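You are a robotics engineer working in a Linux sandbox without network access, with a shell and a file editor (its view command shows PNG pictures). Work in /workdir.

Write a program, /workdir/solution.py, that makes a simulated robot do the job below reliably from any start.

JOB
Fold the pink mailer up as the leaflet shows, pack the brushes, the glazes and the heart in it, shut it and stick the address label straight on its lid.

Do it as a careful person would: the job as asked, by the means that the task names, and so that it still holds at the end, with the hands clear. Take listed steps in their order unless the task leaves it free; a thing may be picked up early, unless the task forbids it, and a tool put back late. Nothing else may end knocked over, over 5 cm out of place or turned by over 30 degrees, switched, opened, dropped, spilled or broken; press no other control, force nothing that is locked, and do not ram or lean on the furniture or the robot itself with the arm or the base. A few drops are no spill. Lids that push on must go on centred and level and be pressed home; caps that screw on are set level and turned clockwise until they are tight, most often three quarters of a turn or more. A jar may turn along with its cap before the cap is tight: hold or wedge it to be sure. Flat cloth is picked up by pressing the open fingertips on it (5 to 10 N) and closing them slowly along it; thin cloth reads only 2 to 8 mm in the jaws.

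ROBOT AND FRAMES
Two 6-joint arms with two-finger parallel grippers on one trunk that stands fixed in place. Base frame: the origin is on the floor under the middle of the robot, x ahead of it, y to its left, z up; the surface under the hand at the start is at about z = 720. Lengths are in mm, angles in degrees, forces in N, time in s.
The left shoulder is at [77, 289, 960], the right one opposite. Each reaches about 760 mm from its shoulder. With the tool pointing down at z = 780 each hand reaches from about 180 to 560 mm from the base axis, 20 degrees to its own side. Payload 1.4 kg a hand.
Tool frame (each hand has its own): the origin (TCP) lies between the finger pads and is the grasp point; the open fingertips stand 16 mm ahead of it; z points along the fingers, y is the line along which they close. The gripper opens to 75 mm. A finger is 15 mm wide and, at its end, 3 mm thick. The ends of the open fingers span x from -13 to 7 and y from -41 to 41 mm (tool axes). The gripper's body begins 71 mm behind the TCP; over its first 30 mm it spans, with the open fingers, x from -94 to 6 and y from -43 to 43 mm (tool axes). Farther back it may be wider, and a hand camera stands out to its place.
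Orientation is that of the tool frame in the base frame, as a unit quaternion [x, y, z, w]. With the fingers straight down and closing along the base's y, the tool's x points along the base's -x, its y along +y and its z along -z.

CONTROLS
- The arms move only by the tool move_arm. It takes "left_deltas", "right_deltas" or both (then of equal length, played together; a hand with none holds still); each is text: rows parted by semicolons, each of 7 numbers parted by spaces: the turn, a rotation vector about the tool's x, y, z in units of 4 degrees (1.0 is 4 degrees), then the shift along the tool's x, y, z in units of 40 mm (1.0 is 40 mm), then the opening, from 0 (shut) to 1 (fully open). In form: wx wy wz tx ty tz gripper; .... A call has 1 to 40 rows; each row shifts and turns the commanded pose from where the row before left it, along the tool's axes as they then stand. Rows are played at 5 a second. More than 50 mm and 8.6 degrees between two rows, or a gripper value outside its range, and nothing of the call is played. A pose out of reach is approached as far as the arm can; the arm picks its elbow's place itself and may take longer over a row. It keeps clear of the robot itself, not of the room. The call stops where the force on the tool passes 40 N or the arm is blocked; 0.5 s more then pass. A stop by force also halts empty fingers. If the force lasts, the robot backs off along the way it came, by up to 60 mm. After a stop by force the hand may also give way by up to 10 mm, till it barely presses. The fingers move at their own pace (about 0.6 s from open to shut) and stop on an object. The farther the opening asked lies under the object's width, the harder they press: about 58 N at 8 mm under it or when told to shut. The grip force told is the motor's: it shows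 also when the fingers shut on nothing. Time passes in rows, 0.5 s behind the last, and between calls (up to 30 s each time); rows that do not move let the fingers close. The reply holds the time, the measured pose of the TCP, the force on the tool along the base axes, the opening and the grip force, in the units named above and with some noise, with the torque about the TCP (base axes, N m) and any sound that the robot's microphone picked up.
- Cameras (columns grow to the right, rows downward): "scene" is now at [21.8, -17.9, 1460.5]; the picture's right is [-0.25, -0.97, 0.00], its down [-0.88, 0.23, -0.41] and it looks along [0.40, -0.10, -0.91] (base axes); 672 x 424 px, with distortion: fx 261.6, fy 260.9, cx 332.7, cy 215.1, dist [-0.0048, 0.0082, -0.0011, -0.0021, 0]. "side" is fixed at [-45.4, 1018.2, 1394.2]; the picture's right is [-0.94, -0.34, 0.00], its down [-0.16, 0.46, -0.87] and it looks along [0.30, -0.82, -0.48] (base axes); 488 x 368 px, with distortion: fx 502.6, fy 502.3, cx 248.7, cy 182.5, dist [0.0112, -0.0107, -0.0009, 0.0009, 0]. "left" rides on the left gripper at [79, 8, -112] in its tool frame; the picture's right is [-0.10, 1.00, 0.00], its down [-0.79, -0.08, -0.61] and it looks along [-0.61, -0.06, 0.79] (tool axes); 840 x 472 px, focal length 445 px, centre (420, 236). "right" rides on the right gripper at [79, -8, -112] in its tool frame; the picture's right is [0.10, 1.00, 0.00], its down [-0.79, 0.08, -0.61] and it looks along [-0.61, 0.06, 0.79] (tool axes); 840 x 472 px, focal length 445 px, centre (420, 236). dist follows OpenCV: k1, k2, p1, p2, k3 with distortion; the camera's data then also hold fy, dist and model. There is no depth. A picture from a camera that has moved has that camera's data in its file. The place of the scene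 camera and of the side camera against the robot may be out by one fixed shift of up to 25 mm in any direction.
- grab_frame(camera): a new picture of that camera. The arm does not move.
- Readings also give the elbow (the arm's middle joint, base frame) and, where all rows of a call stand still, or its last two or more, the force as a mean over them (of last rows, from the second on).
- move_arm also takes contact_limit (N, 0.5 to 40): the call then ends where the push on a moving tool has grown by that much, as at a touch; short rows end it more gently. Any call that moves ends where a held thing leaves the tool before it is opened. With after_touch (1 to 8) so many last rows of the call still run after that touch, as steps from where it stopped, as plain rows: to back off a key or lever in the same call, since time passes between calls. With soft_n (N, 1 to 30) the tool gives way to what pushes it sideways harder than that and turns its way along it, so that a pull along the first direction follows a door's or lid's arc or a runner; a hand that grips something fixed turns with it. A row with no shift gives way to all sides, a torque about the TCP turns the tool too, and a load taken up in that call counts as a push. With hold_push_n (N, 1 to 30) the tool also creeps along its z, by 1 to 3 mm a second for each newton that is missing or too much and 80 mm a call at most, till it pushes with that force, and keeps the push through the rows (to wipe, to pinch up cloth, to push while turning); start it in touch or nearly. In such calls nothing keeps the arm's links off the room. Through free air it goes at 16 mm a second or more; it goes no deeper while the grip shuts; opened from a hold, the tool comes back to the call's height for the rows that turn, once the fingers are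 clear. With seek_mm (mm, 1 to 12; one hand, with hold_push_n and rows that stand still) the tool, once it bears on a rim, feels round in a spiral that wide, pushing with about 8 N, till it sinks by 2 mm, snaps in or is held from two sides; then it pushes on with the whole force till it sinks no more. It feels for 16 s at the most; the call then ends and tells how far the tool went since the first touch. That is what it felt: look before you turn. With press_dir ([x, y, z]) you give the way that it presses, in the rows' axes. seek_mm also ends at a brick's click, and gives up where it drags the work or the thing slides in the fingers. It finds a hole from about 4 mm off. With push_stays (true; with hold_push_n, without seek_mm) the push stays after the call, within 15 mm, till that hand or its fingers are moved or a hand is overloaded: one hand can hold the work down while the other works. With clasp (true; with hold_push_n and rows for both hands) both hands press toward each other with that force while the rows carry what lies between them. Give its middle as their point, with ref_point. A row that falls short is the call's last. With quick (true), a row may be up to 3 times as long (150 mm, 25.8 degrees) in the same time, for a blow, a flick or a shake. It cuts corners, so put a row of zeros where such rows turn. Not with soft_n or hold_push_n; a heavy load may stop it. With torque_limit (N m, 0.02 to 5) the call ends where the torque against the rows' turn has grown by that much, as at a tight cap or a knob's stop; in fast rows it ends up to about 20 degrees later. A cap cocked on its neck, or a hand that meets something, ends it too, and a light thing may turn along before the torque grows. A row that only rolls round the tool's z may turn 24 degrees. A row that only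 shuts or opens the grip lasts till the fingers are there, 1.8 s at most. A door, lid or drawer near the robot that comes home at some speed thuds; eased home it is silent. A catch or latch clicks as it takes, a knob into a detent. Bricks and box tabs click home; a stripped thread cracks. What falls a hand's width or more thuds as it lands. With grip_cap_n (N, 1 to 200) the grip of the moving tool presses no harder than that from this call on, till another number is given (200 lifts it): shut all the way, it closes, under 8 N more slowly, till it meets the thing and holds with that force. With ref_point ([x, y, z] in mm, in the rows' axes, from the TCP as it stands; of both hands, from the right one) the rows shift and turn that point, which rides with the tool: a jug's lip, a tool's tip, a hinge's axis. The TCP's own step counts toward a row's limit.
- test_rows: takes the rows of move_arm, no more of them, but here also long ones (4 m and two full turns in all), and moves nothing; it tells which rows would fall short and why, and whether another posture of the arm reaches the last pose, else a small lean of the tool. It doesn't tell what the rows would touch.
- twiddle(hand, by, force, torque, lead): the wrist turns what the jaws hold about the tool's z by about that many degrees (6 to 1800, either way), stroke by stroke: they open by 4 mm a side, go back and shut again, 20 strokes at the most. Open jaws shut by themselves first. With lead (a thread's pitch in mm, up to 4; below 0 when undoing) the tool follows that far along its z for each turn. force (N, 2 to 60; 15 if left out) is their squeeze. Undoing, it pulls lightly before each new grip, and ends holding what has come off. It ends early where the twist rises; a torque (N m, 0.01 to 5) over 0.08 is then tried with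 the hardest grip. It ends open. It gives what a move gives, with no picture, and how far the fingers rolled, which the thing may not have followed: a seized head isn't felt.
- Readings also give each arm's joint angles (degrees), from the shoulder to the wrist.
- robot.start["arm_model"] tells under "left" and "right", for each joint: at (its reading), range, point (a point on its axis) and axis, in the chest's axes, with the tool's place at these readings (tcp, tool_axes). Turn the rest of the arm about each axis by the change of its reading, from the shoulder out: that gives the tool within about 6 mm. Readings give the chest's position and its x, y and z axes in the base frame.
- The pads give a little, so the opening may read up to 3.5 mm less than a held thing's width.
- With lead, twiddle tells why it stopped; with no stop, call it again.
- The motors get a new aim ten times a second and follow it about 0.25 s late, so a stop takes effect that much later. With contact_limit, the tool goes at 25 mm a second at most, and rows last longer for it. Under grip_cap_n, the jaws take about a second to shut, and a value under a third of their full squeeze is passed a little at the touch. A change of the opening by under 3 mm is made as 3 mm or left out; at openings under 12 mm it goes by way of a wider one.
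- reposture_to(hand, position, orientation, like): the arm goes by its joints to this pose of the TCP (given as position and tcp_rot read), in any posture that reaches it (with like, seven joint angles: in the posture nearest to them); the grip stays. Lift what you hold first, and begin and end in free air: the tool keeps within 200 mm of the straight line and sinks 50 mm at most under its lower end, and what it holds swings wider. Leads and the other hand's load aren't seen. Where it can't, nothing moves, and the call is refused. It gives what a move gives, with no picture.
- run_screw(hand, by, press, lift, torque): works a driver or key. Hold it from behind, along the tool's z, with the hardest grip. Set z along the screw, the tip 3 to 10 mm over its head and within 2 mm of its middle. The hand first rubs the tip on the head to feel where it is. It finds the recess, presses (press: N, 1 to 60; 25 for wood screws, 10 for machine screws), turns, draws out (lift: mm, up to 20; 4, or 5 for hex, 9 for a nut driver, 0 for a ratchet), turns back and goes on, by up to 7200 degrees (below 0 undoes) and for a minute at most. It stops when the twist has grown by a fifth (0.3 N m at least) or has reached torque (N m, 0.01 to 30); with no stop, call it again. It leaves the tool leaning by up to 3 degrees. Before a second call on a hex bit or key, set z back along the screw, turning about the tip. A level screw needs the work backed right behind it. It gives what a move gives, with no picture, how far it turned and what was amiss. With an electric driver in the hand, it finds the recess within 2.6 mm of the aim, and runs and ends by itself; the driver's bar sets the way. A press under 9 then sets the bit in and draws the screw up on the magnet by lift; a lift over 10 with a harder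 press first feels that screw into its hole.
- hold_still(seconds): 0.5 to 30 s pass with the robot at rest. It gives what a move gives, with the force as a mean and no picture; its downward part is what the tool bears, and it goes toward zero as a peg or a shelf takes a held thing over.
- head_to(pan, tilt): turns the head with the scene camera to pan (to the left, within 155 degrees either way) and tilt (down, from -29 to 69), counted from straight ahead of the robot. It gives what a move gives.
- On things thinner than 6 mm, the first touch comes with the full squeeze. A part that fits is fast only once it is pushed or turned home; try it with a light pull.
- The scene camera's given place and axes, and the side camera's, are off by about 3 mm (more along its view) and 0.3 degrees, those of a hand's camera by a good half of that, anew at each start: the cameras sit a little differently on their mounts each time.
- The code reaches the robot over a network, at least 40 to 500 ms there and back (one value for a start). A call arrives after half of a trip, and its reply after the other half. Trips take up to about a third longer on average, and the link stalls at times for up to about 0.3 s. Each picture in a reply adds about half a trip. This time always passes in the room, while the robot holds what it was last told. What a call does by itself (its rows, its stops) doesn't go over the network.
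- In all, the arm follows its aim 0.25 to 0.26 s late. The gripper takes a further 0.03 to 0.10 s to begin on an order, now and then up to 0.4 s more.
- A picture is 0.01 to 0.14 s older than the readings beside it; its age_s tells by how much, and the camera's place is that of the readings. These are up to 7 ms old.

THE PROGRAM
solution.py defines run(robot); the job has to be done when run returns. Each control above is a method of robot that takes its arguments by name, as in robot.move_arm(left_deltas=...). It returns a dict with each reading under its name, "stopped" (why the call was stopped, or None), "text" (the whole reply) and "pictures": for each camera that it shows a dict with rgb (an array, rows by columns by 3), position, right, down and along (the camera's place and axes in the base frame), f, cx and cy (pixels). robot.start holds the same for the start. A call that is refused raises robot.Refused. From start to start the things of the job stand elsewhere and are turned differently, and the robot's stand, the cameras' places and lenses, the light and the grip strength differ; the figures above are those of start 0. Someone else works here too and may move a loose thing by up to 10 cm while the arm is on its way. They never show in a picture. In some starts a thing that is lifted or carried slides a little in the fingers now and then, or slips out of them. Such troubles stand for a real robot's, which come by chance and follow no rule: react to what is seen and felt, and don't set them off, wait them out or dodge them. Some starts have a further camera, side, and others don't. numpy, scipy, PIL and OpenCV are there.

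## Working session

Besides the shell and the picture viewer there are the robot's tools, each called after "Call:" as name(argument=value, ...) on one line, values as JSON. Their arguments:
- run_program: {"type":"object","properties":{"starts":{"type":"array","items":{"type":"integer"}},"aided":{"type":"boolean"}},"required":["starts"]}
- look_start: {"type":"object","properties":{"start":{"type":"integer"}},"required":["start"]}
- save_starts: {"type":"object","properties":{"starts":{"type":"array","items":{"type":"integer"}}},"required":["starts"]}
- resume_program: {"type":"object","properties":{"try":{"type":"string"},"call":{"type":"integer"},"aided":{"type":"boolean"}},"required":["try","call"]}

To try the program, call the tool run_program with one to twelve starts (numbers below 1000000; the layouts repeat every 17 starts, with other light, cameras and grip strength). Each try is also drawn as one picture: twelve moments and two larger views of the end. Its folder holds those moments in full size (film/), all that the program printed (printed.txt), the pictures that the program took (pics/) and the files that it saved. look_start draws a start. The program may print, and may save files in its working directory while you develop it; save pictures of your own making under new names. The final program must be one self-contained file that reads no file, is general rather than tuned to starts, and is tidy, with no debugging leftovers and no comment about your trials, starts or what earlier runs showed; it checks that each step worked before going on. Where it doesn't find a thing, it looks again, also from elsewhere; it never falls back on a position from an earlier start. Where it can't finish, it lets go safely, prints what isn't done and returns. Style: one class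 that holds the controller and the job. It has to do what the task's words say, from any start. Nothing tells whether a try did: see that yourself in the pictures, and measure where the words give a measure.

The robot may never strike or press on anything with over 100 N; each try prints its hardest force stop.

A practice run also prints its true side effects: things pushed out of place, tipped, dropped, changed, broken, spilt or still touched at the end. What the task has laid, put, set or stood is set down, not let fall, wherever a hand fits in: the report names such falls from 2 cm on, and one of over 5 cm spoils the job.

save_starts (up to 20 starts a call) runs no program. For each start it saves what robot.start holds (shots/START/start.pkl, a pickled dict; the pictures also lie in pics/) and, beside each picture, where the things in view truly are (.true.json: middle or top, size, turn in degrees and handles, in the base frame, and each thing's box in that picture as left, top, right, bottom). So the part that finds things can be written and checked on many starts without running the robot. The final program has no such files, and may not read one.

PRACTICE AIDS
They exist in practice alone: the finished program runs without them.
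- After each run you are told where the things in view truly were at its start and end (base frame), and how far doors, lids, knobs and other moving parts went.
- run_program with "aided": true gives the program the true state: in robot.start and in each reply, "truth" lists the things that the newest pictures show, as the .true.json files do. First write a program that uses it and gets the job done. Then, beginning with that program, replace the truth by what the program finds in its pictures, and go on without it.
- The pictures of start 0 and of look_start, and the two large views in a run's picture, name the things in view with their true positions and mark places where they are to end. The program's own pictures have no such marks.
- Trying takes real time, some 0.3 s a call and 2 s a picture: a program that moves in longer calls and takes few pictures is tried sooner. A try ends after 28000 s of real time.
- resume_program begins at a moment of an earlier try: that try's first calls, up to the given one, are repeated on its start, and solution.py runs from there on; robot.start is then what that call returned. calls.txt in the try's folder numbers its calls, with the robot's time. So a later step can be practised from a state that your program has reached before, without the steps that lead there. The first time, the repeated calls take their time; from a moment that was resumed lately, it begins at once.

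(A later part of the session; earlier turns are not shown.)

View /tmp/a.png

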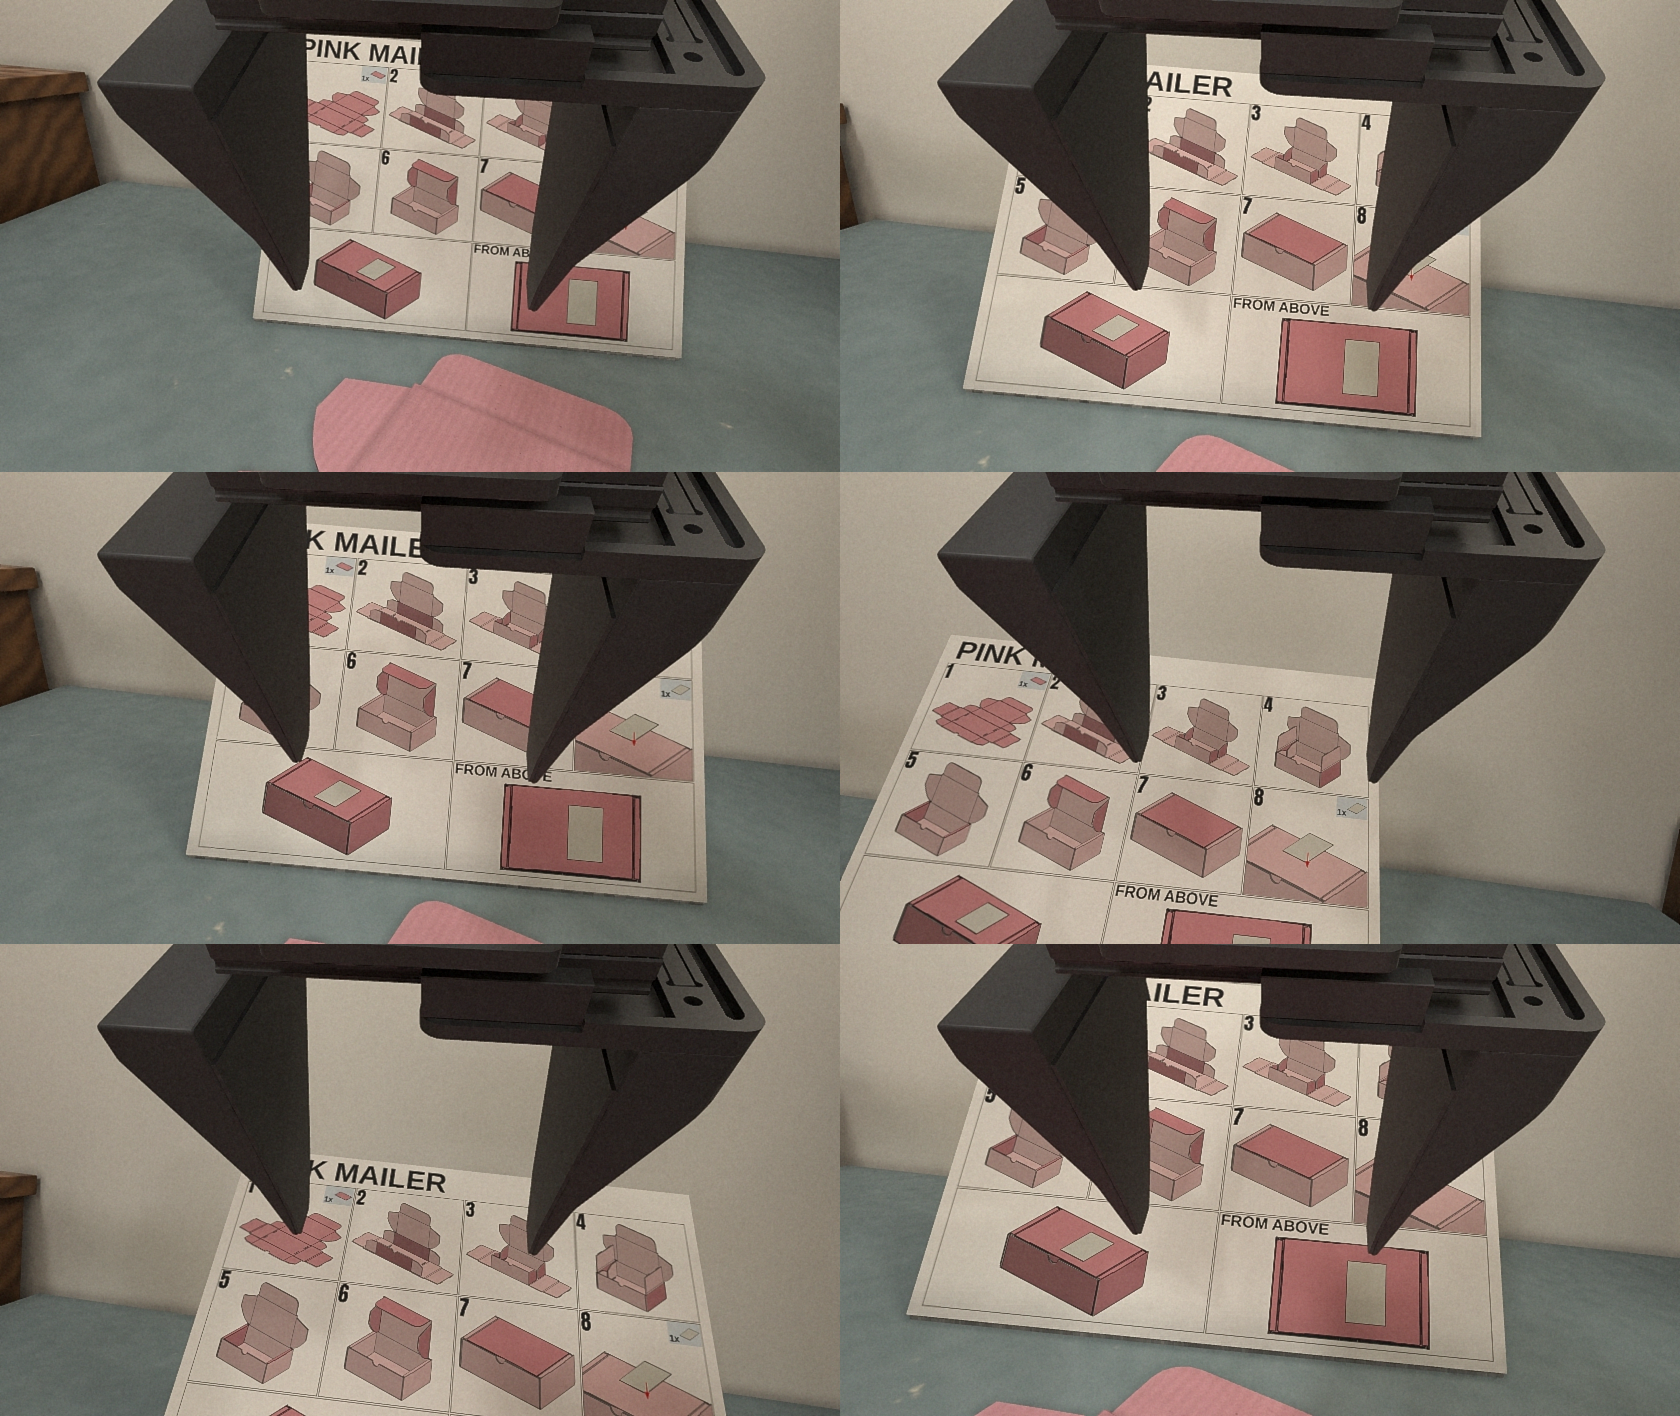

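View /tmp/b.png

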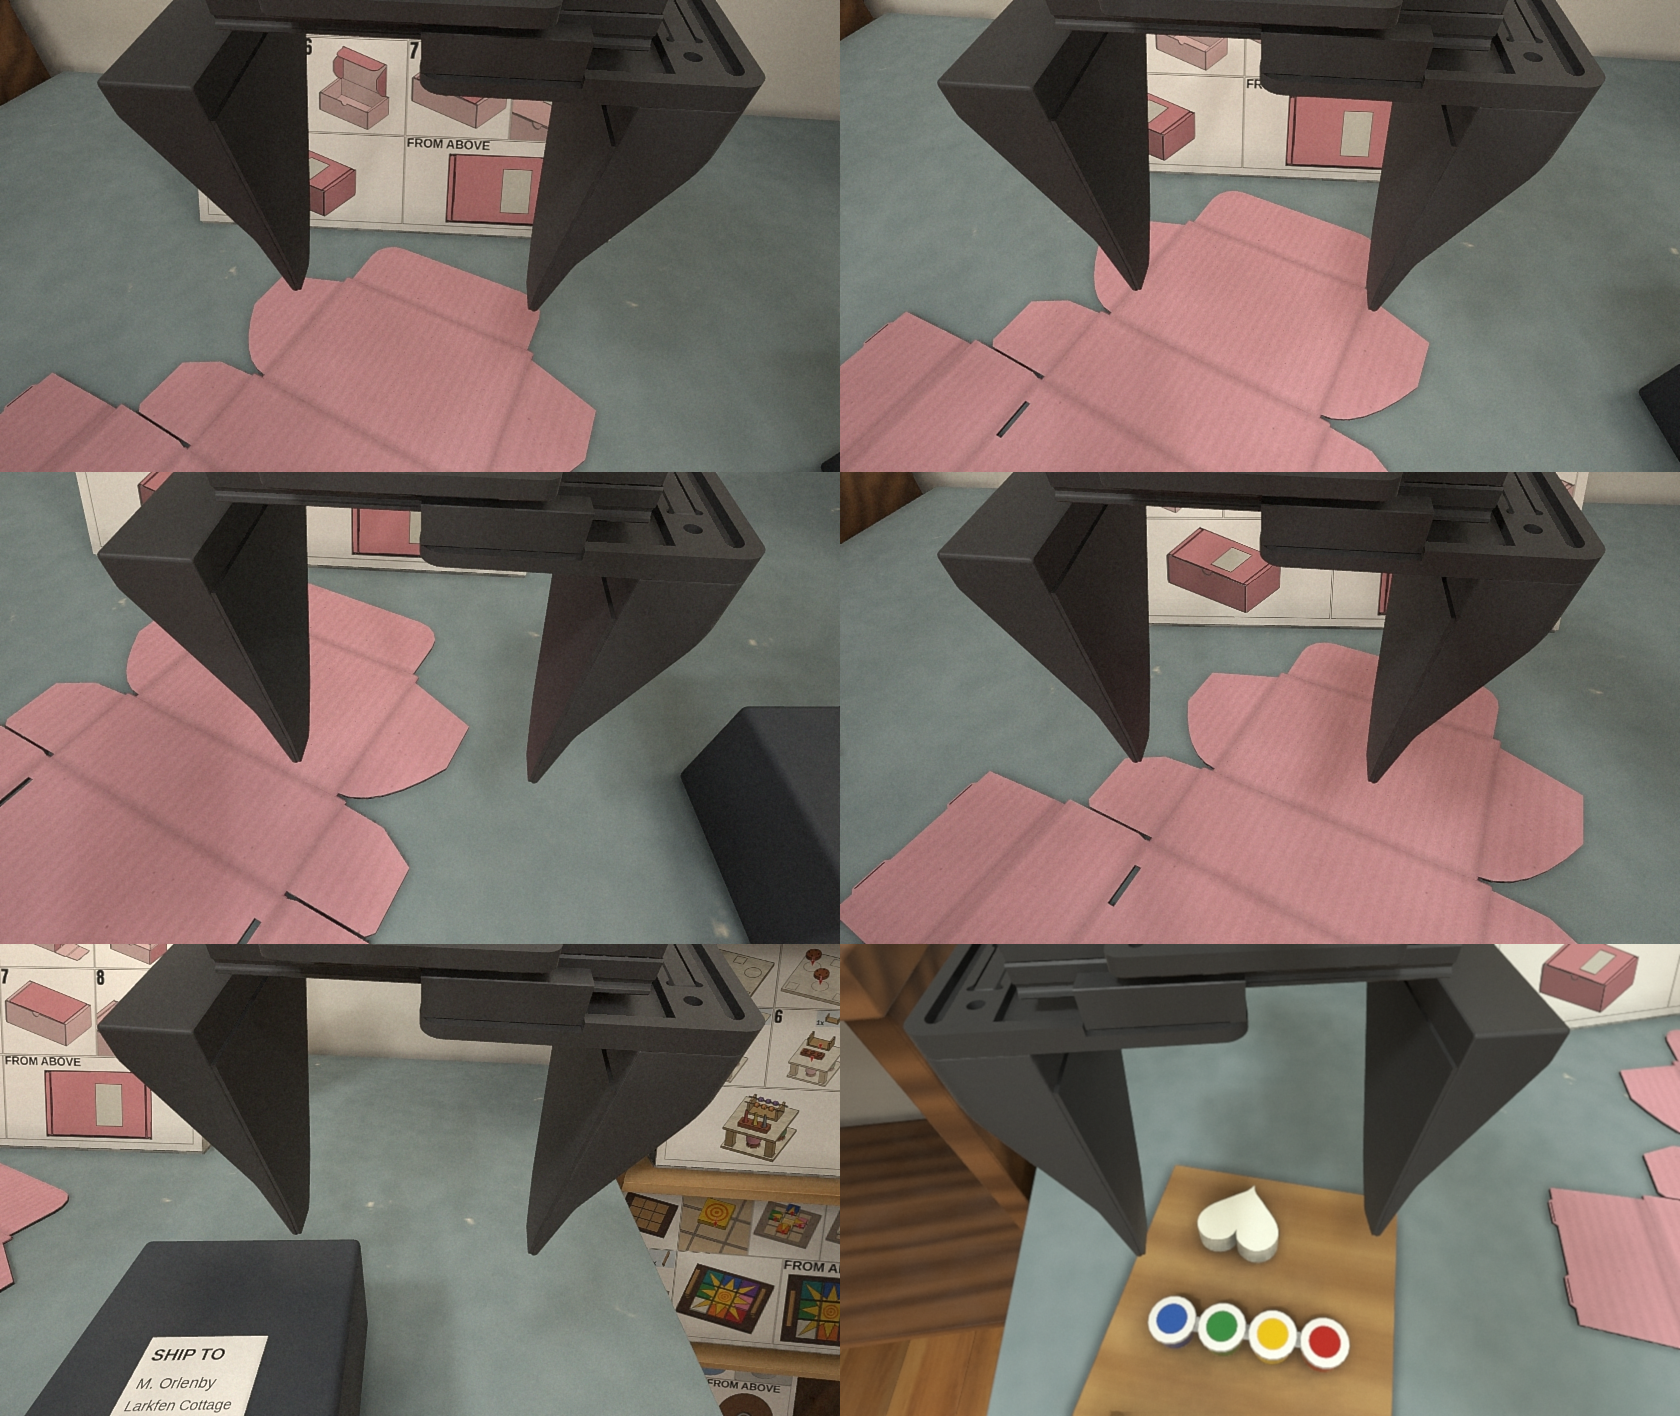

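```bash
cd /workdir/runs/002_start9/pics; python3 -c "
import cv2,numpy as np
a=cv2.rotate(cv2.imread('012_right.png'),cv2.ROTATE_180)
b=cv2.rotate(cv2.imread('007_right.png'),cv2.ROTATE_180)
A=cv2.resize(a[220:472,200:730],None,fx=3,fy=3,interpolation=cv2.INTER_CUBIC)
B=cv2.resize(b[250:440,180:710],None,fx=3,fy=3,interpolation=cv2.INTER_CUBIC)
cv2.imwrite('/tmp/a.png',np.vstack([A,B]))
"
```

```text
(no output)
```

View /tmp/a.png

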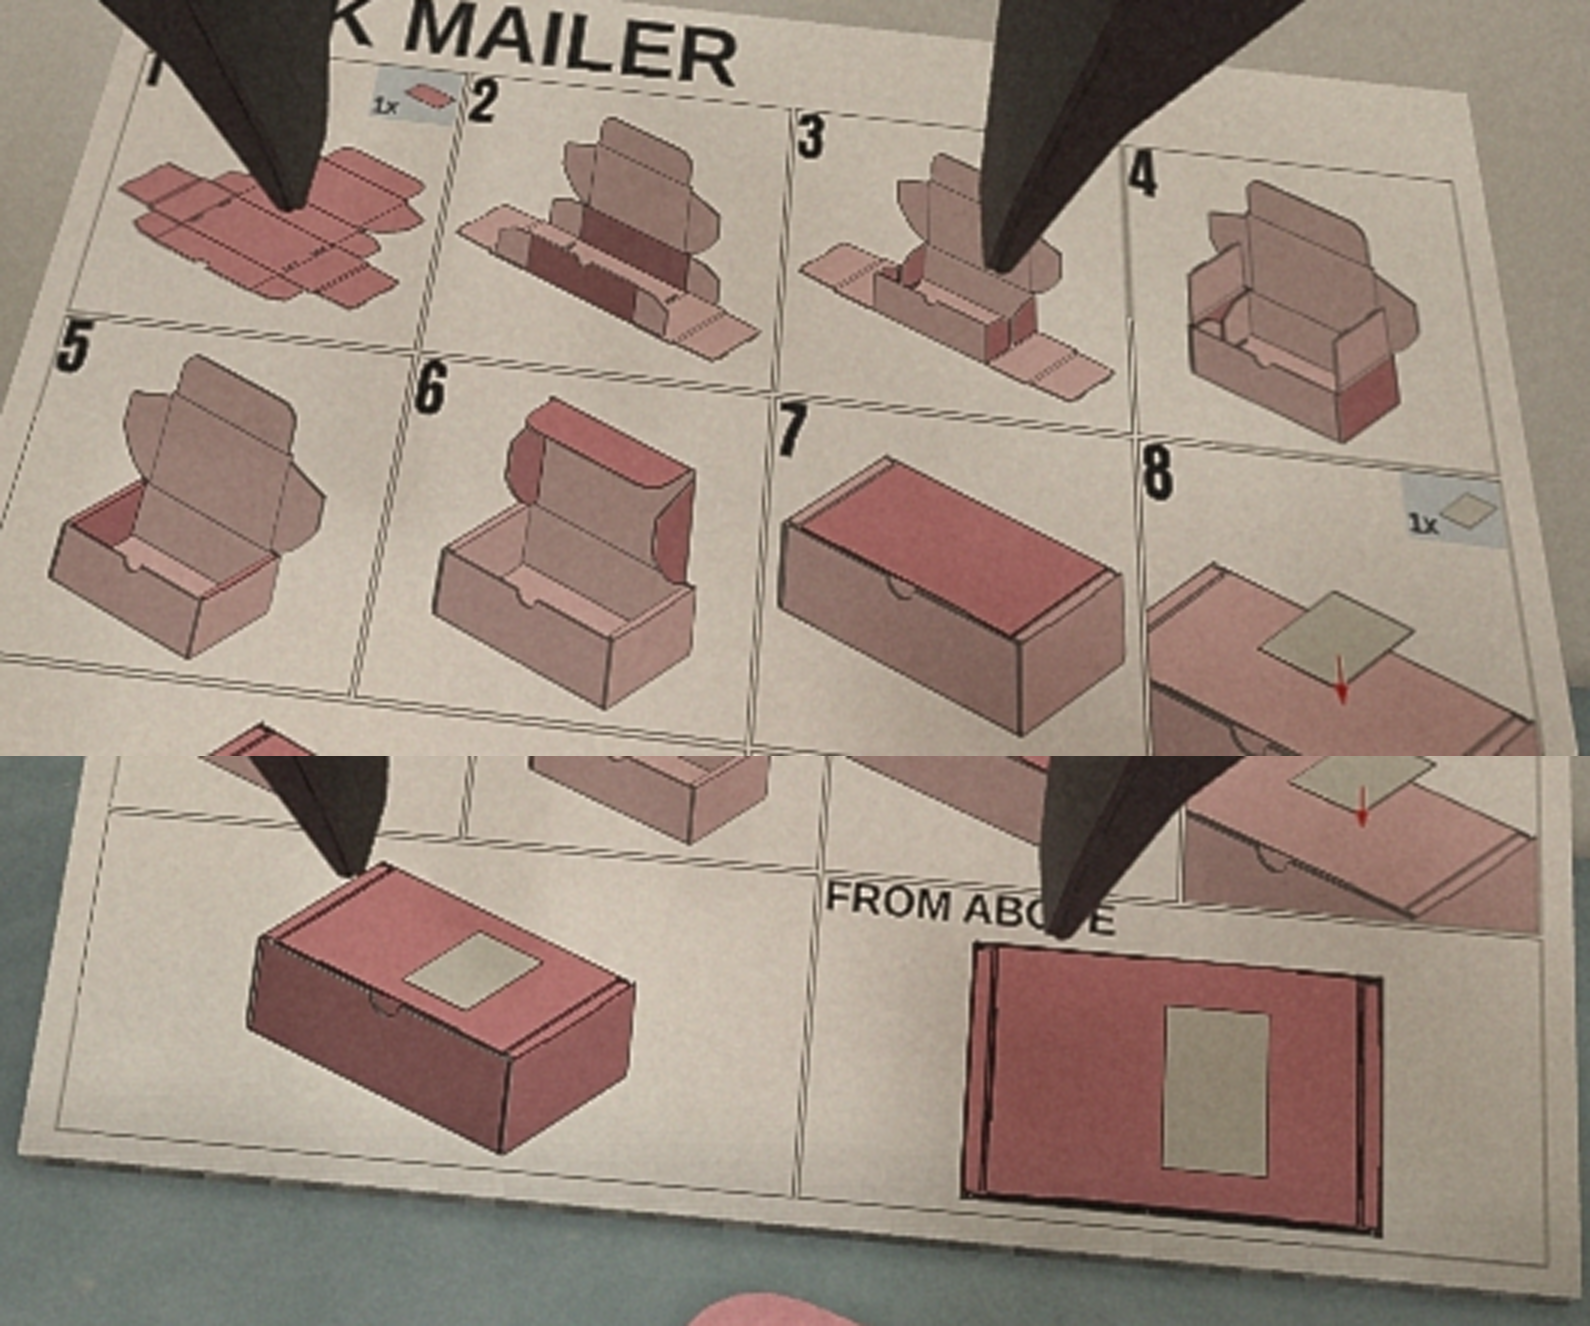

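```bash
mkdir -p /workdir/dev && cd /workdir/dev && cat > base.py <<'EOF'
import numpy as np, pickle, json, cv2
from scipy.spatial.transform import Rotation as Rot
np.set_printoptions(precision=1,suppress=True,linewidth=170)
def rot(axis,deg):
    a=np.asarray(axis,float); return Rot.from_rotvec(a/np.linalg.norm(a)*np.radians(deg)).as_matrix()
def Rx(d): return rot([1,0,0],d)
def Ry(d): return rot([0,1,0],d)
def Rz(d): return rot([0,0,1],d)
def pose(p,R=np.eye(3)):
    T=np.eye(4);T[:3,:3]=R;T[:3,3]=p;return T
def inv(T):
    return pose(-T[:3,:3].T@T[:3,3],T[:3,:3].T)
def rv(R): return np.degrees(Rot.from_matrix(R).as_rotvec())
DOWN=np.diag([-1.,1,-1])
class Kin:
    def __init__(s,start,h):
        m=start['arm_model'][h]; k=[0,1,3,4,5,6]
        c=np.array([0,0,960.])
        s.q0=np.array(m['at'])[k]; s.rng=np.array(m['range'])[k]
        s.pt=np.array(m['point'])[k]+c; s.ax=np.array(m['axis'])[k]; s.ax/=np.linalg.norm(s.ax,axis=1)[:,None]
        s.T0=pose(np.array(m['tcp'])+c,Rot.from_matrix(np.array(m['tool_axes']).T).as_matrix())
    def chain(s,q):
        T=np.eye(4);P=[];A=[]
        for i in range(6):
            P.append(T[:3,:3]@s.pt[i]+T[:3,3]);A.append(T[:3,:3]@s.ax[i])
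            R=rot(s.ax[i],q[i]-s.q0[i]); T=T@pose(s.pt[i]-R@s.pt[i],R)
        return T@s.T0,np.array(P),np.array(A)
    def fk(s,q): return s.chain(q)[0]
    def jac(s,q):
        T,P,A=s.chain(q)
        return T,np.vstack([np.cross(A,T[:3,3]-P).T*np.pi/180,A.T])
    def ik(s,G,q):
        q=np.array(q,float)
        for it in range(40):
            T,J=s.jac(q)
            e=np.r_[G[:3,3]-T[:3,3],rv(G[:3,:3]@T[:3,:3].T)]
            if np.abs(e).max()<.02:break
            W=np.array([1,1,1,3,3,3.]);Jw=J*W[:,None]
            d=np.linalg.solve(Jw.T@Jw+.02*np.eye(6),Jw.T@(e*W))
            q+=d*min(1,20/np.abs(d).max())
        return q,np.abs(e).max(),np.minimum(q-s.rng[:,0],s.rng[:,1]-q)
def joints(r,h): return np.array(r[h+'_joint angles'])[[0,1,3,4,5,6]]
def meas(r,h): return pose(r[h+'_position'],Rot.from_quat(r[h+'_tcp_rot']).as_matrix())
def interp(A,B,step=35,dang=7):
    w=rv(A[:3,:3].T@B[:3,:3]);d=B[:3,3]-A[:3,3]
    n=int(max(1,np.ceil(np.linalg.norm(d)/step),np.ceil(np.linalg.norm(w)/dang)))
    return [pose(A[:3,3]+d*i/n,A[:3,:3]@Rot.from_rotvec(np.radians(w)*i/n).as_matrix()) for i in range(1,n+1)]
def rows(A,L,g):
    out=[]
    for i,B in enumerate(L):
        D=inv(A)@B;A=B
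        out.append(' '.join('%.5f'%v for v in [*(rv(D[:3,:3])/4),*(D[:3,3]/40),g[i] if np.ndim(g) else g]))
    return '; '.join(out)
EOF
cat > p1.py <<'EOF'
def run(robot):
    r=robot.start; LOG=[]
    K={h:Kin(r,h) for h in('left','right')}
    cmd={h:meas(r,h) for h in K}; st={'r':r}
    def go(h,G,g=1,step=35,**kw):
        q,e,m=K[h].ik(G,joints(st['r'],h))
        if e>.1 or m.min()<1: print('unreach',h,G[:3,3],q,e);return None
        L=interp(cmd[h],G,step)
        r=robot.move_arm(**{h+'_deltas':rows(cmd[h],L,g)},**kw);st['r']=r
        cmd[h]=G;M=meas(r,h)
        print('GO',h,G[:3,3],len(L),'err',M[:3,3]-G[:3,3],rv(M[:3,:3]@G[:3,:3].T),'dq',(joints(r,h)-q).round(2).tolist(),'F',r[h+'_contact_force'],r['time'],r['stopped'],'fk',K[h].fk(joints(r,h))[:3,3]-M[:3,3])
        ex=[l for l in r['text'].split('\n') if not l.startswith(('left','right','chest','head','time'))]
        if ex: print(ex)
        return r
    def shot(c):
        p=robot.grab_frame(camera=c);LOG.append((c,{k:v for k,v in st['r'].items() if k!='pictures'},p['pictures'][c],p.get('truth')))
    G=pose([400,-100,880],DOWN)
    go('right',G)
    for i in range(3): go('right',G)
    for i in range(8):
        G=pose([0,0,-1.5])@G; go('right',G)
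    for i in range(8):
        G=pose([0,1.5,0])@G; go('right',G)
    M=pose([439,-50,720],Rz(-20))
    for h,sg in(('right',-1),('left',1)):
        for p,yaw,pitch,roll in [([0,0,200],0,0,0),([-40,0,130],0,0,0),([-40,0,220],0,10,0),([60,0,130],0,0,0),([-100,0,120],0,-20,0),([0,sg*100,150],-sg*40,0,0),([0,sg*100,150],-sg*80,0,0),([0,sg*60,200],-sg*80,20,0),([50,0,150],-sg*90,0,0),([0,sg*150,100],-sg*70,-25,0),([0,-sg*50,120],sg*30,0,0),([0,0,120],sg*60,0,0),([0,0,120],0,0,25),([0,0,120],0,0,-25),([0,0,60],0,0,0),([0,0,200],0,0,0)]:
            if go(h,M@pose(p,Rz(yaw)@Ry(pitch)@Rx(roll)@DOWN)): shot(h)
        go(h,pose([300,sg*430,950],DOWN))
    shot('scene')
    pickle.dump(LOG,open('log.pkl','wb'))
EOF
cat base.py p1.py > ../solution.py
```

```text
(no output)
```

Call:
run_program(starts=[9], aided=true)

```text
start 9: the program ran to its end; ended at 77 s after 51 calls; force stops 0; side effects: none; picture: runs/003_start9/film.png
truly, at the start (base frame, mm): pink mailer middle [439.0, -50.0, 721.0], turned -110.0 degrees; brushes middle [416.0, 414.0, 738.0], turned 68.0 degrees; pink mailer inside top [443.0, -51.0, 723.0], turned -110.0 degrees; glazes middle [486.0, 389.0, 739.0], turned 73.0 degrees; heart middle [564.0, 382.0, 738.0], turned 64.0 degrees; address label middle [475.0, -467.0, 795.0], turned -83.0 degrees; pink mailer right inner wall middle [371.0, -237.0, 721.0], turned to 0.0 degrees (shut 90.0, open 0.0); label feeder middle [519.0, -462.0, 757.0], turned -83.0 degrees; pink mailer right wall top middle [382.0, -205.0, 721.0], turned to -0.0 degrees (shut 90.0, open 0.0); pink mailer right outer wall middle [394.0, -172.0, 721.0], turned to -0.0 degrees (shut 90.0, open 0.0); goods board middle [486.0, 389.0, 725.0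], turned 70.0 degrees; pink mailer right front ear middle [314.0, -133.0, 721.0], turned to -0.0 degrees (shut 90.0, open 0.0); pink mailer right back ear middle [481.0, -195.0, 721.0], turned to 0.0 degrees (shut 90.0, open 0.0); pink mailer right lid wing middle [570.0, -216.0, 721.0], turned to 0.0 degrees (shut 90.0, open 0.0)
truly, at the end (base frame, mm): pink mailer middle [439.0, -50.0, 721.0], turned -110.0 degrees; brushes middle [416.0, 414.0, 738.0], turned 68.0 degrees; pink mailer inside top [443.0, -51.0, 723.0], turned -110.0 degrees; glazes middle [486.0, 389.0, 739.0], turned 73.0 degrees; heart middle [564.0, 382.0, 738.0], turned 64.0 degrees; address label middle [475.0, -467.0, 795.0], turned -83.0 degrees; label feeder middle [519.0, -462.0, 757.0], turned -83.0 degrees; goods board middle [486.0, 389.0, 725.0], turned 70.0 degrees; pink mailer right inner wall middle [371.0, -237.0, 721.0], turned to 0.0 degrees (shut 90.0, open 0.0); pink mailer right wall top middle [382.0, -205.0, 721.0], turned to -0.0 degrees (shut 90.0, open 0.0); pink mailer right outer wall middle [394.0, -172.0, 721.0], turned to -0.0 degrees (shut 90.0, open 0.0); pink mailer right back ear middle [481.0, -195.0, 721.0], turned to 0.0 degrees (shut 90.0, open 0.0); pink mailer right front ear middle [314.0, -133.0, 721.0], turned to -0.0 degrees (shut 90.0, open 0.0); pink mailer right lid wing middle [570.0, -216.0, 721.0], turned to 0.0 degrees (shut 90.0, open 0.0); pink mailer left front ear middle [397.0, 94.0, 721.0], turned to -0.0 degrees (shut 90.0, open 0.0); pink mailer left inner wall middle [508.0, 137.0, 721.0], turned to 0.0 degrees (shut 90.0, open 0.0)
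truly, parts that move: pink mailer right inner wall turns from 90 (shut) to 0 (open) degrees: 0 at the start, 0 to 0 on the way, 0 at the end; pink mailer right wall top turns from 90 (shut) to 0 (open) degrees: -0 at the start, -0 to -0 on the way, -0 at the end; pink mailer right outer wall turns from 90 (shut) to 0 (open) degrees: -0 at the start, -0 to -0 on the way, -0 at the end; pink mailer right front ear turns from 90 (shut) to 0 (open) degrees: -0 at the start, -0 to -0 on the way, -0 at the end; pink mailer right back ear turns from 90 (shut) to 0 (open) degrees: 0 at the start, 0 to 0 on the way, 0 at the end; pink mailer right lid wing turns from 90 (shut) to 0 (open) degrees: 0 at the start, 0 to 0 on the way, 0 at the end; pink mailer front wall turns from 90 (shut) to 0 (open) degrees: 0 at the start, 0 to 0 on the way, 0 at the end; pink mailer back wall turns from 90 (shut) to 0 (open) degrees: -0 at the start, -0 to -0 on the way, -0 at the end
[2.4, 0.7, 0.3] 48.5 None fk [ 0.1 -0.4  0.1]
GO right [439. -50. 840.] 10 err [-1.7  0.  -1.2] [-0.3  0.2 -0.2] dq [0.21, -0.17, 0.36, -0.02, 0.37, 0.29] F [1.0, 1.5, 0.0] 52.2 None fk [-0.1  0.1  0.4]
unreach right [439. -50. 840.] [ 34.1  77.6  16.5 104.  104.3  56.5] 23.00127689532991
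GO right [439. -50. 780.] 4 err [-1.3 -0.9  4.3] [ 0.4 -0.2  0.2] dq [-0.11, -1.15, 1.15, -0.3, -0.3, -0.31] F [-3.7, -2.2, 0.3] 54.7 None fk [-0.2 -0.1  0.2]
GO right [439. -50. 920.] 4 err [ 0.  -1.2  5.4] [ 0.8 -0.7  0.2] dq [-0.21, -1.68, 1.8, -1.12, -0.3, -0.41] F [-2.9, -1.4, -1.5] 57.1 None fk [ 0.   0.1 -0. ]
GO right [ 300. -430.  950.] 12 err [ 1.8 -0.6 -4. ] [-0.1  0.2 -0.3] dq [0.1, 0.67, 0.15, -0.72, 0.2, 0.5] F [0.8, -0.3, 0.0] 61.1 None fk [ 0.1 -0.   0.1]
unreach left [439. -50. 920.] [40.9 70.6  9.8 95.6 89.9 21.2] 31.10064849180759
unreach left [401.4 -36.3 850. ] [42.5 75.1 14.4 90.5 90.  22.5] 0.022580335157613263
unreach left [401.4 -36.3 940. ] [ 41.3  70.8   7.8 107.4  86.2  21.5] 36.20258121612443
unreach left [495.4 -70.5 850. ] [38.9 78.1 10.6 83.9 89.9 19.4] 48.03560865081357
GO left [345.  -15.8 840. ] 16 err [-2.3  1.3  2.1] [-0.4 -0.1 -0.2] dq [0.06, -0.94, 1.07, -0.56, -0.22, -0.05] F [-1.9, 2.8, -0.7] 65.4 None fk [ 0.2 -0.4 -0.1]
unreach left [473.2  44.  870. ] [ 34.1  68.4  23.7  87.2  90.  -26. ] 8.011747440575675
GO left [473.2  44.  870. ] 12 err [-1.  -2.3  2.9] [-0.4 -0.3  0.2] dq [0.27, -0.45, 0.23, -0.19, -0.09, 0.38] F [-4.2, 3.0, -1.4] 69.5 None fk [-0.2 -0.2 -0.3]
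unreach left [459.5   6.4 920. ] [ 45.9  79.7  -4.1 110.6 107.  -55. ] 24.900675865815792
unreach left [486.  -67.1 870. ] [ 44.9  82.9  -4.1  94.4  90.3 -66.2] 27.20088397597584
GO left [490.3  91.  820. ] 4 err [-2.2  3.2 -7.5] [1.1 0.8 0.2] dq [0.06, 0.93, -0.0, 0.21, 0.78, 0.1] F [4.9, -1.5, -1.4] 72.0 None fk [-0.1 -0.4 -0.3]
unreach left [421.9 -97.  840. ] [43.8 80.2  7.6 89.9 89.9 54.2] 22.056922391746127
unreach left [439. -50. 840.] [37.9 76.5 13.8 89.5 90.  78. ] 0.34006514359430184
unreach left [439. -50. 840.] [ 47.5  87.   -3.8 100.9 112.3  27.5] 36.5436669293964
unreach left [439. -50. 840.] [33.9 78.4 13.8 81.2 65.8 15.4] 0.4887134519580627
unreach left [439. -50. 780.] [41.  84.4 11.7 82.  90.  21.1] 11.852430554532987
unreach left [439. -50. 920.] [40.9 65.4 20.9 90.5 89.9 21.1] 32.91676702506811
GO left [300. 430. 950.] 14 err [-1.5 -1.2 -3.2] [-0.3  0.2 -0.2] dq [0.0, 0.16, 0.57, -0.24, -0.19, -0.19] F [-0.9, -1.1, -0.8] 76.5 None fk [0.1 0.1 0.2]
```

```bash
cd /workdir; ls runs/ runs/003*; cat runs/003*/printed.txt | cut -c1-200
```

```text
runs/:
002_start9
003_start9

runs/003_start9:
calls.txt
film
film.png
log.pkl
pics
printed.txt
solution.py
GO right [ 400. -100.  880.] 11 err [ 0.1 -1.3  0.4] [ 0.3 -0.3 -0.1] dq [-0.22, -0.56, 0.71, -0.65, -0.2, -0.12] F [-3.7, -1.7, -0.7] 3.0 None fk [0.4 0.4 0.3]
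GO right [ 400. -100.  880.] 1 err [ 0.1 -1.1  0.5] [ 0.3 -0.3 -0.1] dq [-0.22, -0.55, 0.69, -0.64, -0.21, -0.12] F [-2.1, -1.6, 0.0] 4.2 None fk [0.4 0.2 0.2]
GO right [ 400. -100.  880.] 1 err [ 0.1 -1.1  0.5] [ 0.3 -0.3 -0.1] dq [-0.22, -0.55, 0.69, -0.64, -0.21, -0.12] F [-2.4, -1.3, 0.2] 5.4 None fk [0.4 0.2 0.2]
GO right [ 400. -100.  880.] 1 err [ 0.2 -1.   0.5] [ 0.3 -0.3 -0.1] dq [-0.22, -0.55, 0.69, -0.64, -0.21, -0.12] F [-2.6, -1.0, -0.7] 6.5 None fk [0.3 0.1 0.2]
GO right [ 400.  -100.   878.5] 1 err [ 0.7 -0.6  1.2] [ 0.5 -0.3  0. ] dq [-0.22, -0.42, 0.36, -0.34, -0.21, -0.12] F [-0.9, -0.6, 0.2] 7.7 None fk [-0.1 -0.2  0.1]
GO right [ 400. -100.  877.] 1 err [ 0.8 -0.3  2.7] [ 0.3 -0.3 -0.1] dq [-0.22, -0.49, 0.04, -0.14, -0.2, -0.12] F [-0.5, -1.4, -0.9] 8.9 None fk [ 0.7 -0.1  0.4]
GO right [ 400.  -100.   875.5] 1 err [ 1.1 -0.1  3.1] [ 0.3 -0.3 -0.1] dq [-0.12, -0.37, -0.18, 0.05, -0.2, -0.12] F [-1.4, 0.3, 0.0] 10.1 None fk [0.1 0.4 0.1]
GO right [ 400. -100.  874.] 1 err [ 1.4 -0.4  4.4] [ 0.3 -0.3 -0.1] dq [-0.22, -0.45, -0.31, 0.35, -0.2, -0.12] F [0.5, -0.1, -0.3] 11.4 None fk [-0.3 -0.1 -0.1]
GO right [ 400.  -100.   872.5] 1 err [1.4 0.2 4.8] [ 0.5 -0.3 -0.1] dq [-0.12, -0.52, -0.33, 0.35, -0.2, -0.12] F [0.1, -1.2, 1.0] 12.7 None fk [-0.4 -0.   0.1]
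GO right [ 400. -100.  871.] 1 err [1.4 0.3 4.9] [ 0.5 -0.5 -0.1] dq [-0.12, -0.6, -0.25, 0.24, -0.2, -0.12] F [0.6, -0.2, 0.1] 14.0 None fk [-0.2 -0.   0.1]
GO right [ 400.  -100.   869.5] 1 err [2.  0.4 5.3] [ 0.5 -0.7  0. ] dq [-0.12, -0.68, -0.27, 0.14, -0.2, -0.12] F [-0.1, -0.1, 1.6] 15.2 None fk [-0.3  0.2  0.3]
GO right [ 400. -100.  868.] 1 err [1.  0.1 4.9] [ 0.5 -0.5 -0.1] dq [-0.12, -0.76, -0.08, 0.13, -0.2, -0.12] F [-0.3, 0.0, 1.2] 16.4 None fk [0.1 0.1 0.5]
GO right [400.  -98.5 868. ] 1 err [ 0.3 -1.4  2.9] [ 0.3 -0.2  0. ] dq [-0.29, -0.62, 0.2, 0.02, -0.2, -0.19] F [-0.2, -0.7, -0.8] 17.6 None fk [ 0.3 -0.   0.5]
GO right [400. -97. 868.] 1 err [ 0.1 -1.3  2.1] [ 0.3 -0.2  0. ] dq [-0.27, -0.49, 0.27, -0.09, -0.2, -0.27] F [-0.1, -0.7, 0.2] 18.8 None fk [ 0.3 -0.1  0.1]
GO right [400.  -95.5 868. ] 1 err [-0.3 -2.6  1.8] [ 0.3 -0.1  0. ] dq [-0.34, -0.65, 0.56, -0.11, -0.2, -0.34] F [-1.7, -0.8, -0.3] 20.0 None fk [0.  0.2 0.5]
GO right [400. -94. 868.] 1 err [-0.1 -1.3  1.5] [ 0.3 -0.1  0.1] dq [-0.22, -0.52, 0.54, -0.22, -0.2, -0.22] F [-3.3, -1.5, -0.6] 21.2 None fk [-0.3 -0.1 -0.1]
GO right [400.  -92.5 868. ] 1 err [-0.5 -2.1  2.1] [ 0.3 -0.2  0. ] dq [-0.29, -0.69, 0.73, -0.34, -0.2, -0.29] F [-1.8, -1.2, -1.1] 22.3 None fk [ 0.2  0.1 -0.3]
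GO right [400. -91. 868.] 1 err [-0.2 -1.7  2.1] [ 0.3 -0.2  0. ] dq [-0.26, -0.76, 0.62, -0.26, -0.2, -0.26] F [-2.5, -2.2, 0.0] 23.5 None fk [0.1 0.  0.6]
GO right [400.  -89.5 868. ] 1 err [ 0.1 -1.4  1.5] [ 0.3 -0.2  0. ] dq [-0.24, -0.54, 0.61, -0.38, -0.2, -0.24] F [-2.3, -2.2, -0.9] 24.7 None fk [-0.1  0.  -0.3]
GO right [400. -88. 868.] 1 err [ 0.4 -1.1  2. ] [ 0.5 -0.2  0. ] dq [-0.21, -0.61, 0.51, -0.3, -0.2, -0.21] F [-1.6, -2.0, -0.1] 25.9 None fk [-0.2  0.   0.1]
GO right [439. -50. 920.] 3 err [ 0.5 -2.7  0.5] [ 0.3 -0.3  0.1] dq [-0.31, -1.08, 1.8, -1.12, -0.1, -0.41] F [0.0, -1.1, -0.2] 27.6 None fk [-0.1  0.2  0.2]
GO right [401.4 -36.3 850. ] 3 err [-0.4 -1.8 -5. ] [-0.2  0.7  0.1] dq [-0.21, 0.81, -0.15, 0.14, -0.1, -0.31] F [3.0, 1.9, -1.1] 30.1 None fk [-0.  -0.2 -0.1]
unreach right [401.4 -36.3 940. ] [30.3 55.3 34.9 96.3 82.3 49.9] 0.0021173706493300415
unreach right [495.4 -70.5 850. ] [24.2 75.4 13.8 90.4 90.  44.3] 0.9857030190186151
GO right [345.  -15.8 840. ] 3 err [-0.7 -1.4 -2.7] [-0.1  0.6  0.4] dq [-0.26, 0.2, 0.22, -0.22, -0.35, -0.65] F [2.0, 2.7, 0.4] 32.5 None fk [ 0.5 -0.2  0.4]
GO right [ 404.8 -144.   870. ] 7 err [-1.7 -0.3  3.5] [-0.2 -0.6 -0.1] dq [0.2, -1.08, 0.8, -0.23, 0.5, 0.4] F [-4.7, -2.4, -1.1] 35.6 None fk [ 0.2 -0.1  0.2]
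GO right [ 404.8 -144.   870. ] 6 err [-0.6 -1.2 -3. ] [-0.4  0.4 -0.6] dq [-0.09, 0.67, -0.29, 0.21, 0.2, 0.51] F [2.2, 2.2, -0.3] 38.6 None fk [0.4 0.2 0.1]
unreach right [ 418.5 -106.4  920. ] [ 34.4  75.7   3.6 118.3  98.6 -24.4] 7.548391217265873
unreach right [486.  -67.1 870. ] [ 31.9  75.2   9.5  94.6  90.  -38.2] 2.435247436342763
GO right [ 387.7 -191.   820. ] 4 err [ 0.2  1.4 -1.9] [-0.6  0.4  0.3] dq [0.45, 0.65, -0.63, 0.51, 0.53, -0.13] F [1.5, 0.9, -1.2] 41.1 None fk [ 0.1 -0.2  0.4]
GO right [456.1  -3.  840. ] 15 err [ 0.8 -1.1  4.6] [-0.2 -0.7 -0.1] dq [-0.02, -0.94, 0.58, -0.04, 0.5, 0.08] F [-4.6, -1.9, -0.2] 45.8 None fk [-0.3 -0.5  0.3]
GO right [439. -50. 840.] 5 err [-1.   0.4 -6. ] [-0.5  0.7  0.7] dq [0.07, 1.1, -0.58, 0.27, 0.1, -0.63] F [2.4, 0.7, 0.3] 48.5 None fk [ 0.1 -0.4  0.1]
GO right [439. -50. 840.] 10 err [-1.7  0.  -1.2] [-0.3  0.2 -0.2] dq [0.21, -0.17, 0.36, -0.02, 0.37, 0.29] F [1.0, 1.5, 0.0] 52.2 None fk [-0.1  0.1  0.4]
unreach right [439. -50. 840.] [ 34.1  77.6  16.5 104.  104.3  56.5] 23.00127689532991
GO right [439. -50. 780.] 4 err [-1.3 -0.9  4.3] [ 0.4 -0.2  0.2] dq [-0.11, -1.15, 1.15, -0.3, -0.3, -0.31] F [-3.7, -2.2, 0.3] 54.7 None fk [-0.2 -0.1  0.2]
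GO right [439. -50. 920.] 4 err [ 0.  -1.2  5.4] [ 0.8 -0.7  0.2] dq [-0.21, -1.68, 1.8, -1.12, -0.3, -0.41] F [-2.9, -1.4, -1.5] 57.1 None fk [ 0.   0.1 -0. ]
GO right [ 300. -430.  950.] 12 err [ 1.8 -0.6 -4. ] [-0.1  0.2 -0.3] dq [0.1, 0.67, 0.15, -0.72, 0.2, 0.5] F [0.8, -0.3, 0.0] 61.1 None fk [ 0.1 -0.   0.1]
unreach left [439. -50. 920.] [40.9 70.6  9.8 95.6 89.9 21.2] 31.10064849180759
unreach left [401.4 -36.3 850. ] [42.5 75.1 14.4 90.5 90.  22.5] 0.022580335157613263
unreach left [401.4 -36.3 940. ] [ 41.3  70.8   7.8 107.4  86.2  21.5] 36.20258121612443
unreach left [495.4 -70.5 850. ] [38.9 78.1 10.6 83.9 89.9 19.4] 48.03560865081357
GO left [345.  -15.8 840. ] 16 err [-2.3  1.3  2.1] [-0.4 -0.1 -0.2] dq [0.06, -0.94, 1.07, -0.56, -0.22, -0.05] F [-1.9, 2.8, -0.7] 65.4 None fk [ 0.2 -0.4 -0.1]
unreach left [473.2  44.  870. ] [ 34.1  68.4  23.7  87.2  90.  -26. ] 8.011747440575675
GO left [473.2  44.  870. ] 12 err [-1.  -2.3  2.9] [-0.4 -0.3  0.2] dq [0.27, -0.45, 0.23, -0.19, -0.09, 0.38] F [-4.2, 3.0, -1.4] 69.5 None fk [-0.2 -0.2 -0.3]
unreach left [459.5   6.4 920. ] [ 45.9  79.7  -4.1 110.6 107.  -55. ] 24.900675865815792
unreach left [486.  -67.1 870. ] [ 44.9  82.9  -4.1  94.4  90.3 -66.2] 27.20088397597584
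GO left [490.3  91.  820. ] 4 err [-2.2  3.2 -7.5] [1.1 0.8 0.2] dq [0.06, 0.93, -0.0, 0.21, 0.78, 0.1] F [4.9, -1.5, -1.4] 72.0 None fk [-0.1 -0.4 -0.3]
unreach left [421.9 -97.  840. ] [43.8 80.2  7.6 89.9 89.9 54.2] 22.056922391746127
unreach left [439. -50. 840.] [37.9 76.5 13.8 89.5 90.  78. ] 0.34006514359430184
unreach left [439. -50. 840.] [ 47.5  87.   -3.8 100.9 112.3  27.5] 36.5436669293964
unreach left [439. -50. 840.] [33.9 78.4 13.8 81.2 65.8 15.4] 0.4887134519580627
unreach left [439. -50. 780.] [41.  84.4 11.7 82.  90.  21.1] 11.852430554532987
unreach left [439. -50. 920.] [40.9 65.4 20.9 90.5 89.9 21.1] 32.91676702506811
GO left [300. 430. 950.] 14 err [-1.5 -1.2 -3.2] [-0.3  0.2 -0.2] dq [0.0, 0.16, 0.57, -0.24, -0.19, -0.19] F [-0.9, -1.1, -0.8] 76.5 None fk [0.1 0.1 0.2]
```

```bash
cd /workdir/dev && cat > rect.py <<'EOF'
from base import *
def camT(p): return pose(p['position'],Rot.from_matrix(np.array([p['right'],p['down'],p['along']]).T).as_matrix())
def proj(p,T,P):
    c=(P-T[:3,3])@T[:3,:3]; x=c[...,0]/c[...,2];y=c[...,1]/c[...,2]
    if 'dist' in p:
        k1,k2,p1,p2,k3=p['dist'];r2=x*x+y*y;f=1+k1*r2+k2*r2**2+k3*r2**3
        x,y=x*f+2*p1*x*y+p2*(r2+2*x*x),y*f+p1*(r2+2*y*y)+2*p2*x*y
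    return np.stack([p['f']*x+p['cx'],p.get('fy',p['f'])*y+p['cy']],-1),c[...,2]
def rectify(p,T,M,ext=(-260,260,-150,320),s=2,z=2):
    X,Y=np.meshgrid(np.arange(ext[0],ext[1],1/s),np.arange(ext[3],ext[2],-1/s))
    P=np.stack([X,Y,X*0+z],-1)@M[:3,:3].T+M[:3,3]
    uv,d=proj(p,T,P);uv[d<1]=-99
    return cv2.remap(p['rgb'][...,::-1],uv[...,0].astype('f4'),uv[...,1].astype('f4'),cv2.INTER_CUBIC)
if __name__=='__main__':
    L=pickle.load(open('../runs/003_start9/log.pkl','rb'))
    M=pose([439,-50,720],Rz(-110))
    ims=[rectify(p,camT(p),M,s=.8) for c,r,p,t in L]
    print(len(ims),[ (c,p['f'],p['cx'],p['cy'],p.get('dist')) for c,r,p,t in L][::5])
    while len(ims)%4: ims.append(ims[0]*0)
    cv2.imwrite('/tmp/a.png',np.vstack([np.hstack(ims[i:i+4]) for i in range(0,len(ims),4)]))
EOF
python3 rect.py
```

```text
15 [('right', 444.8, 420.0, 236.0, None), ('right', 444.8, 420.0, 236.0, None), ('right', 444.8, 420.0, 236.0, None)]
```

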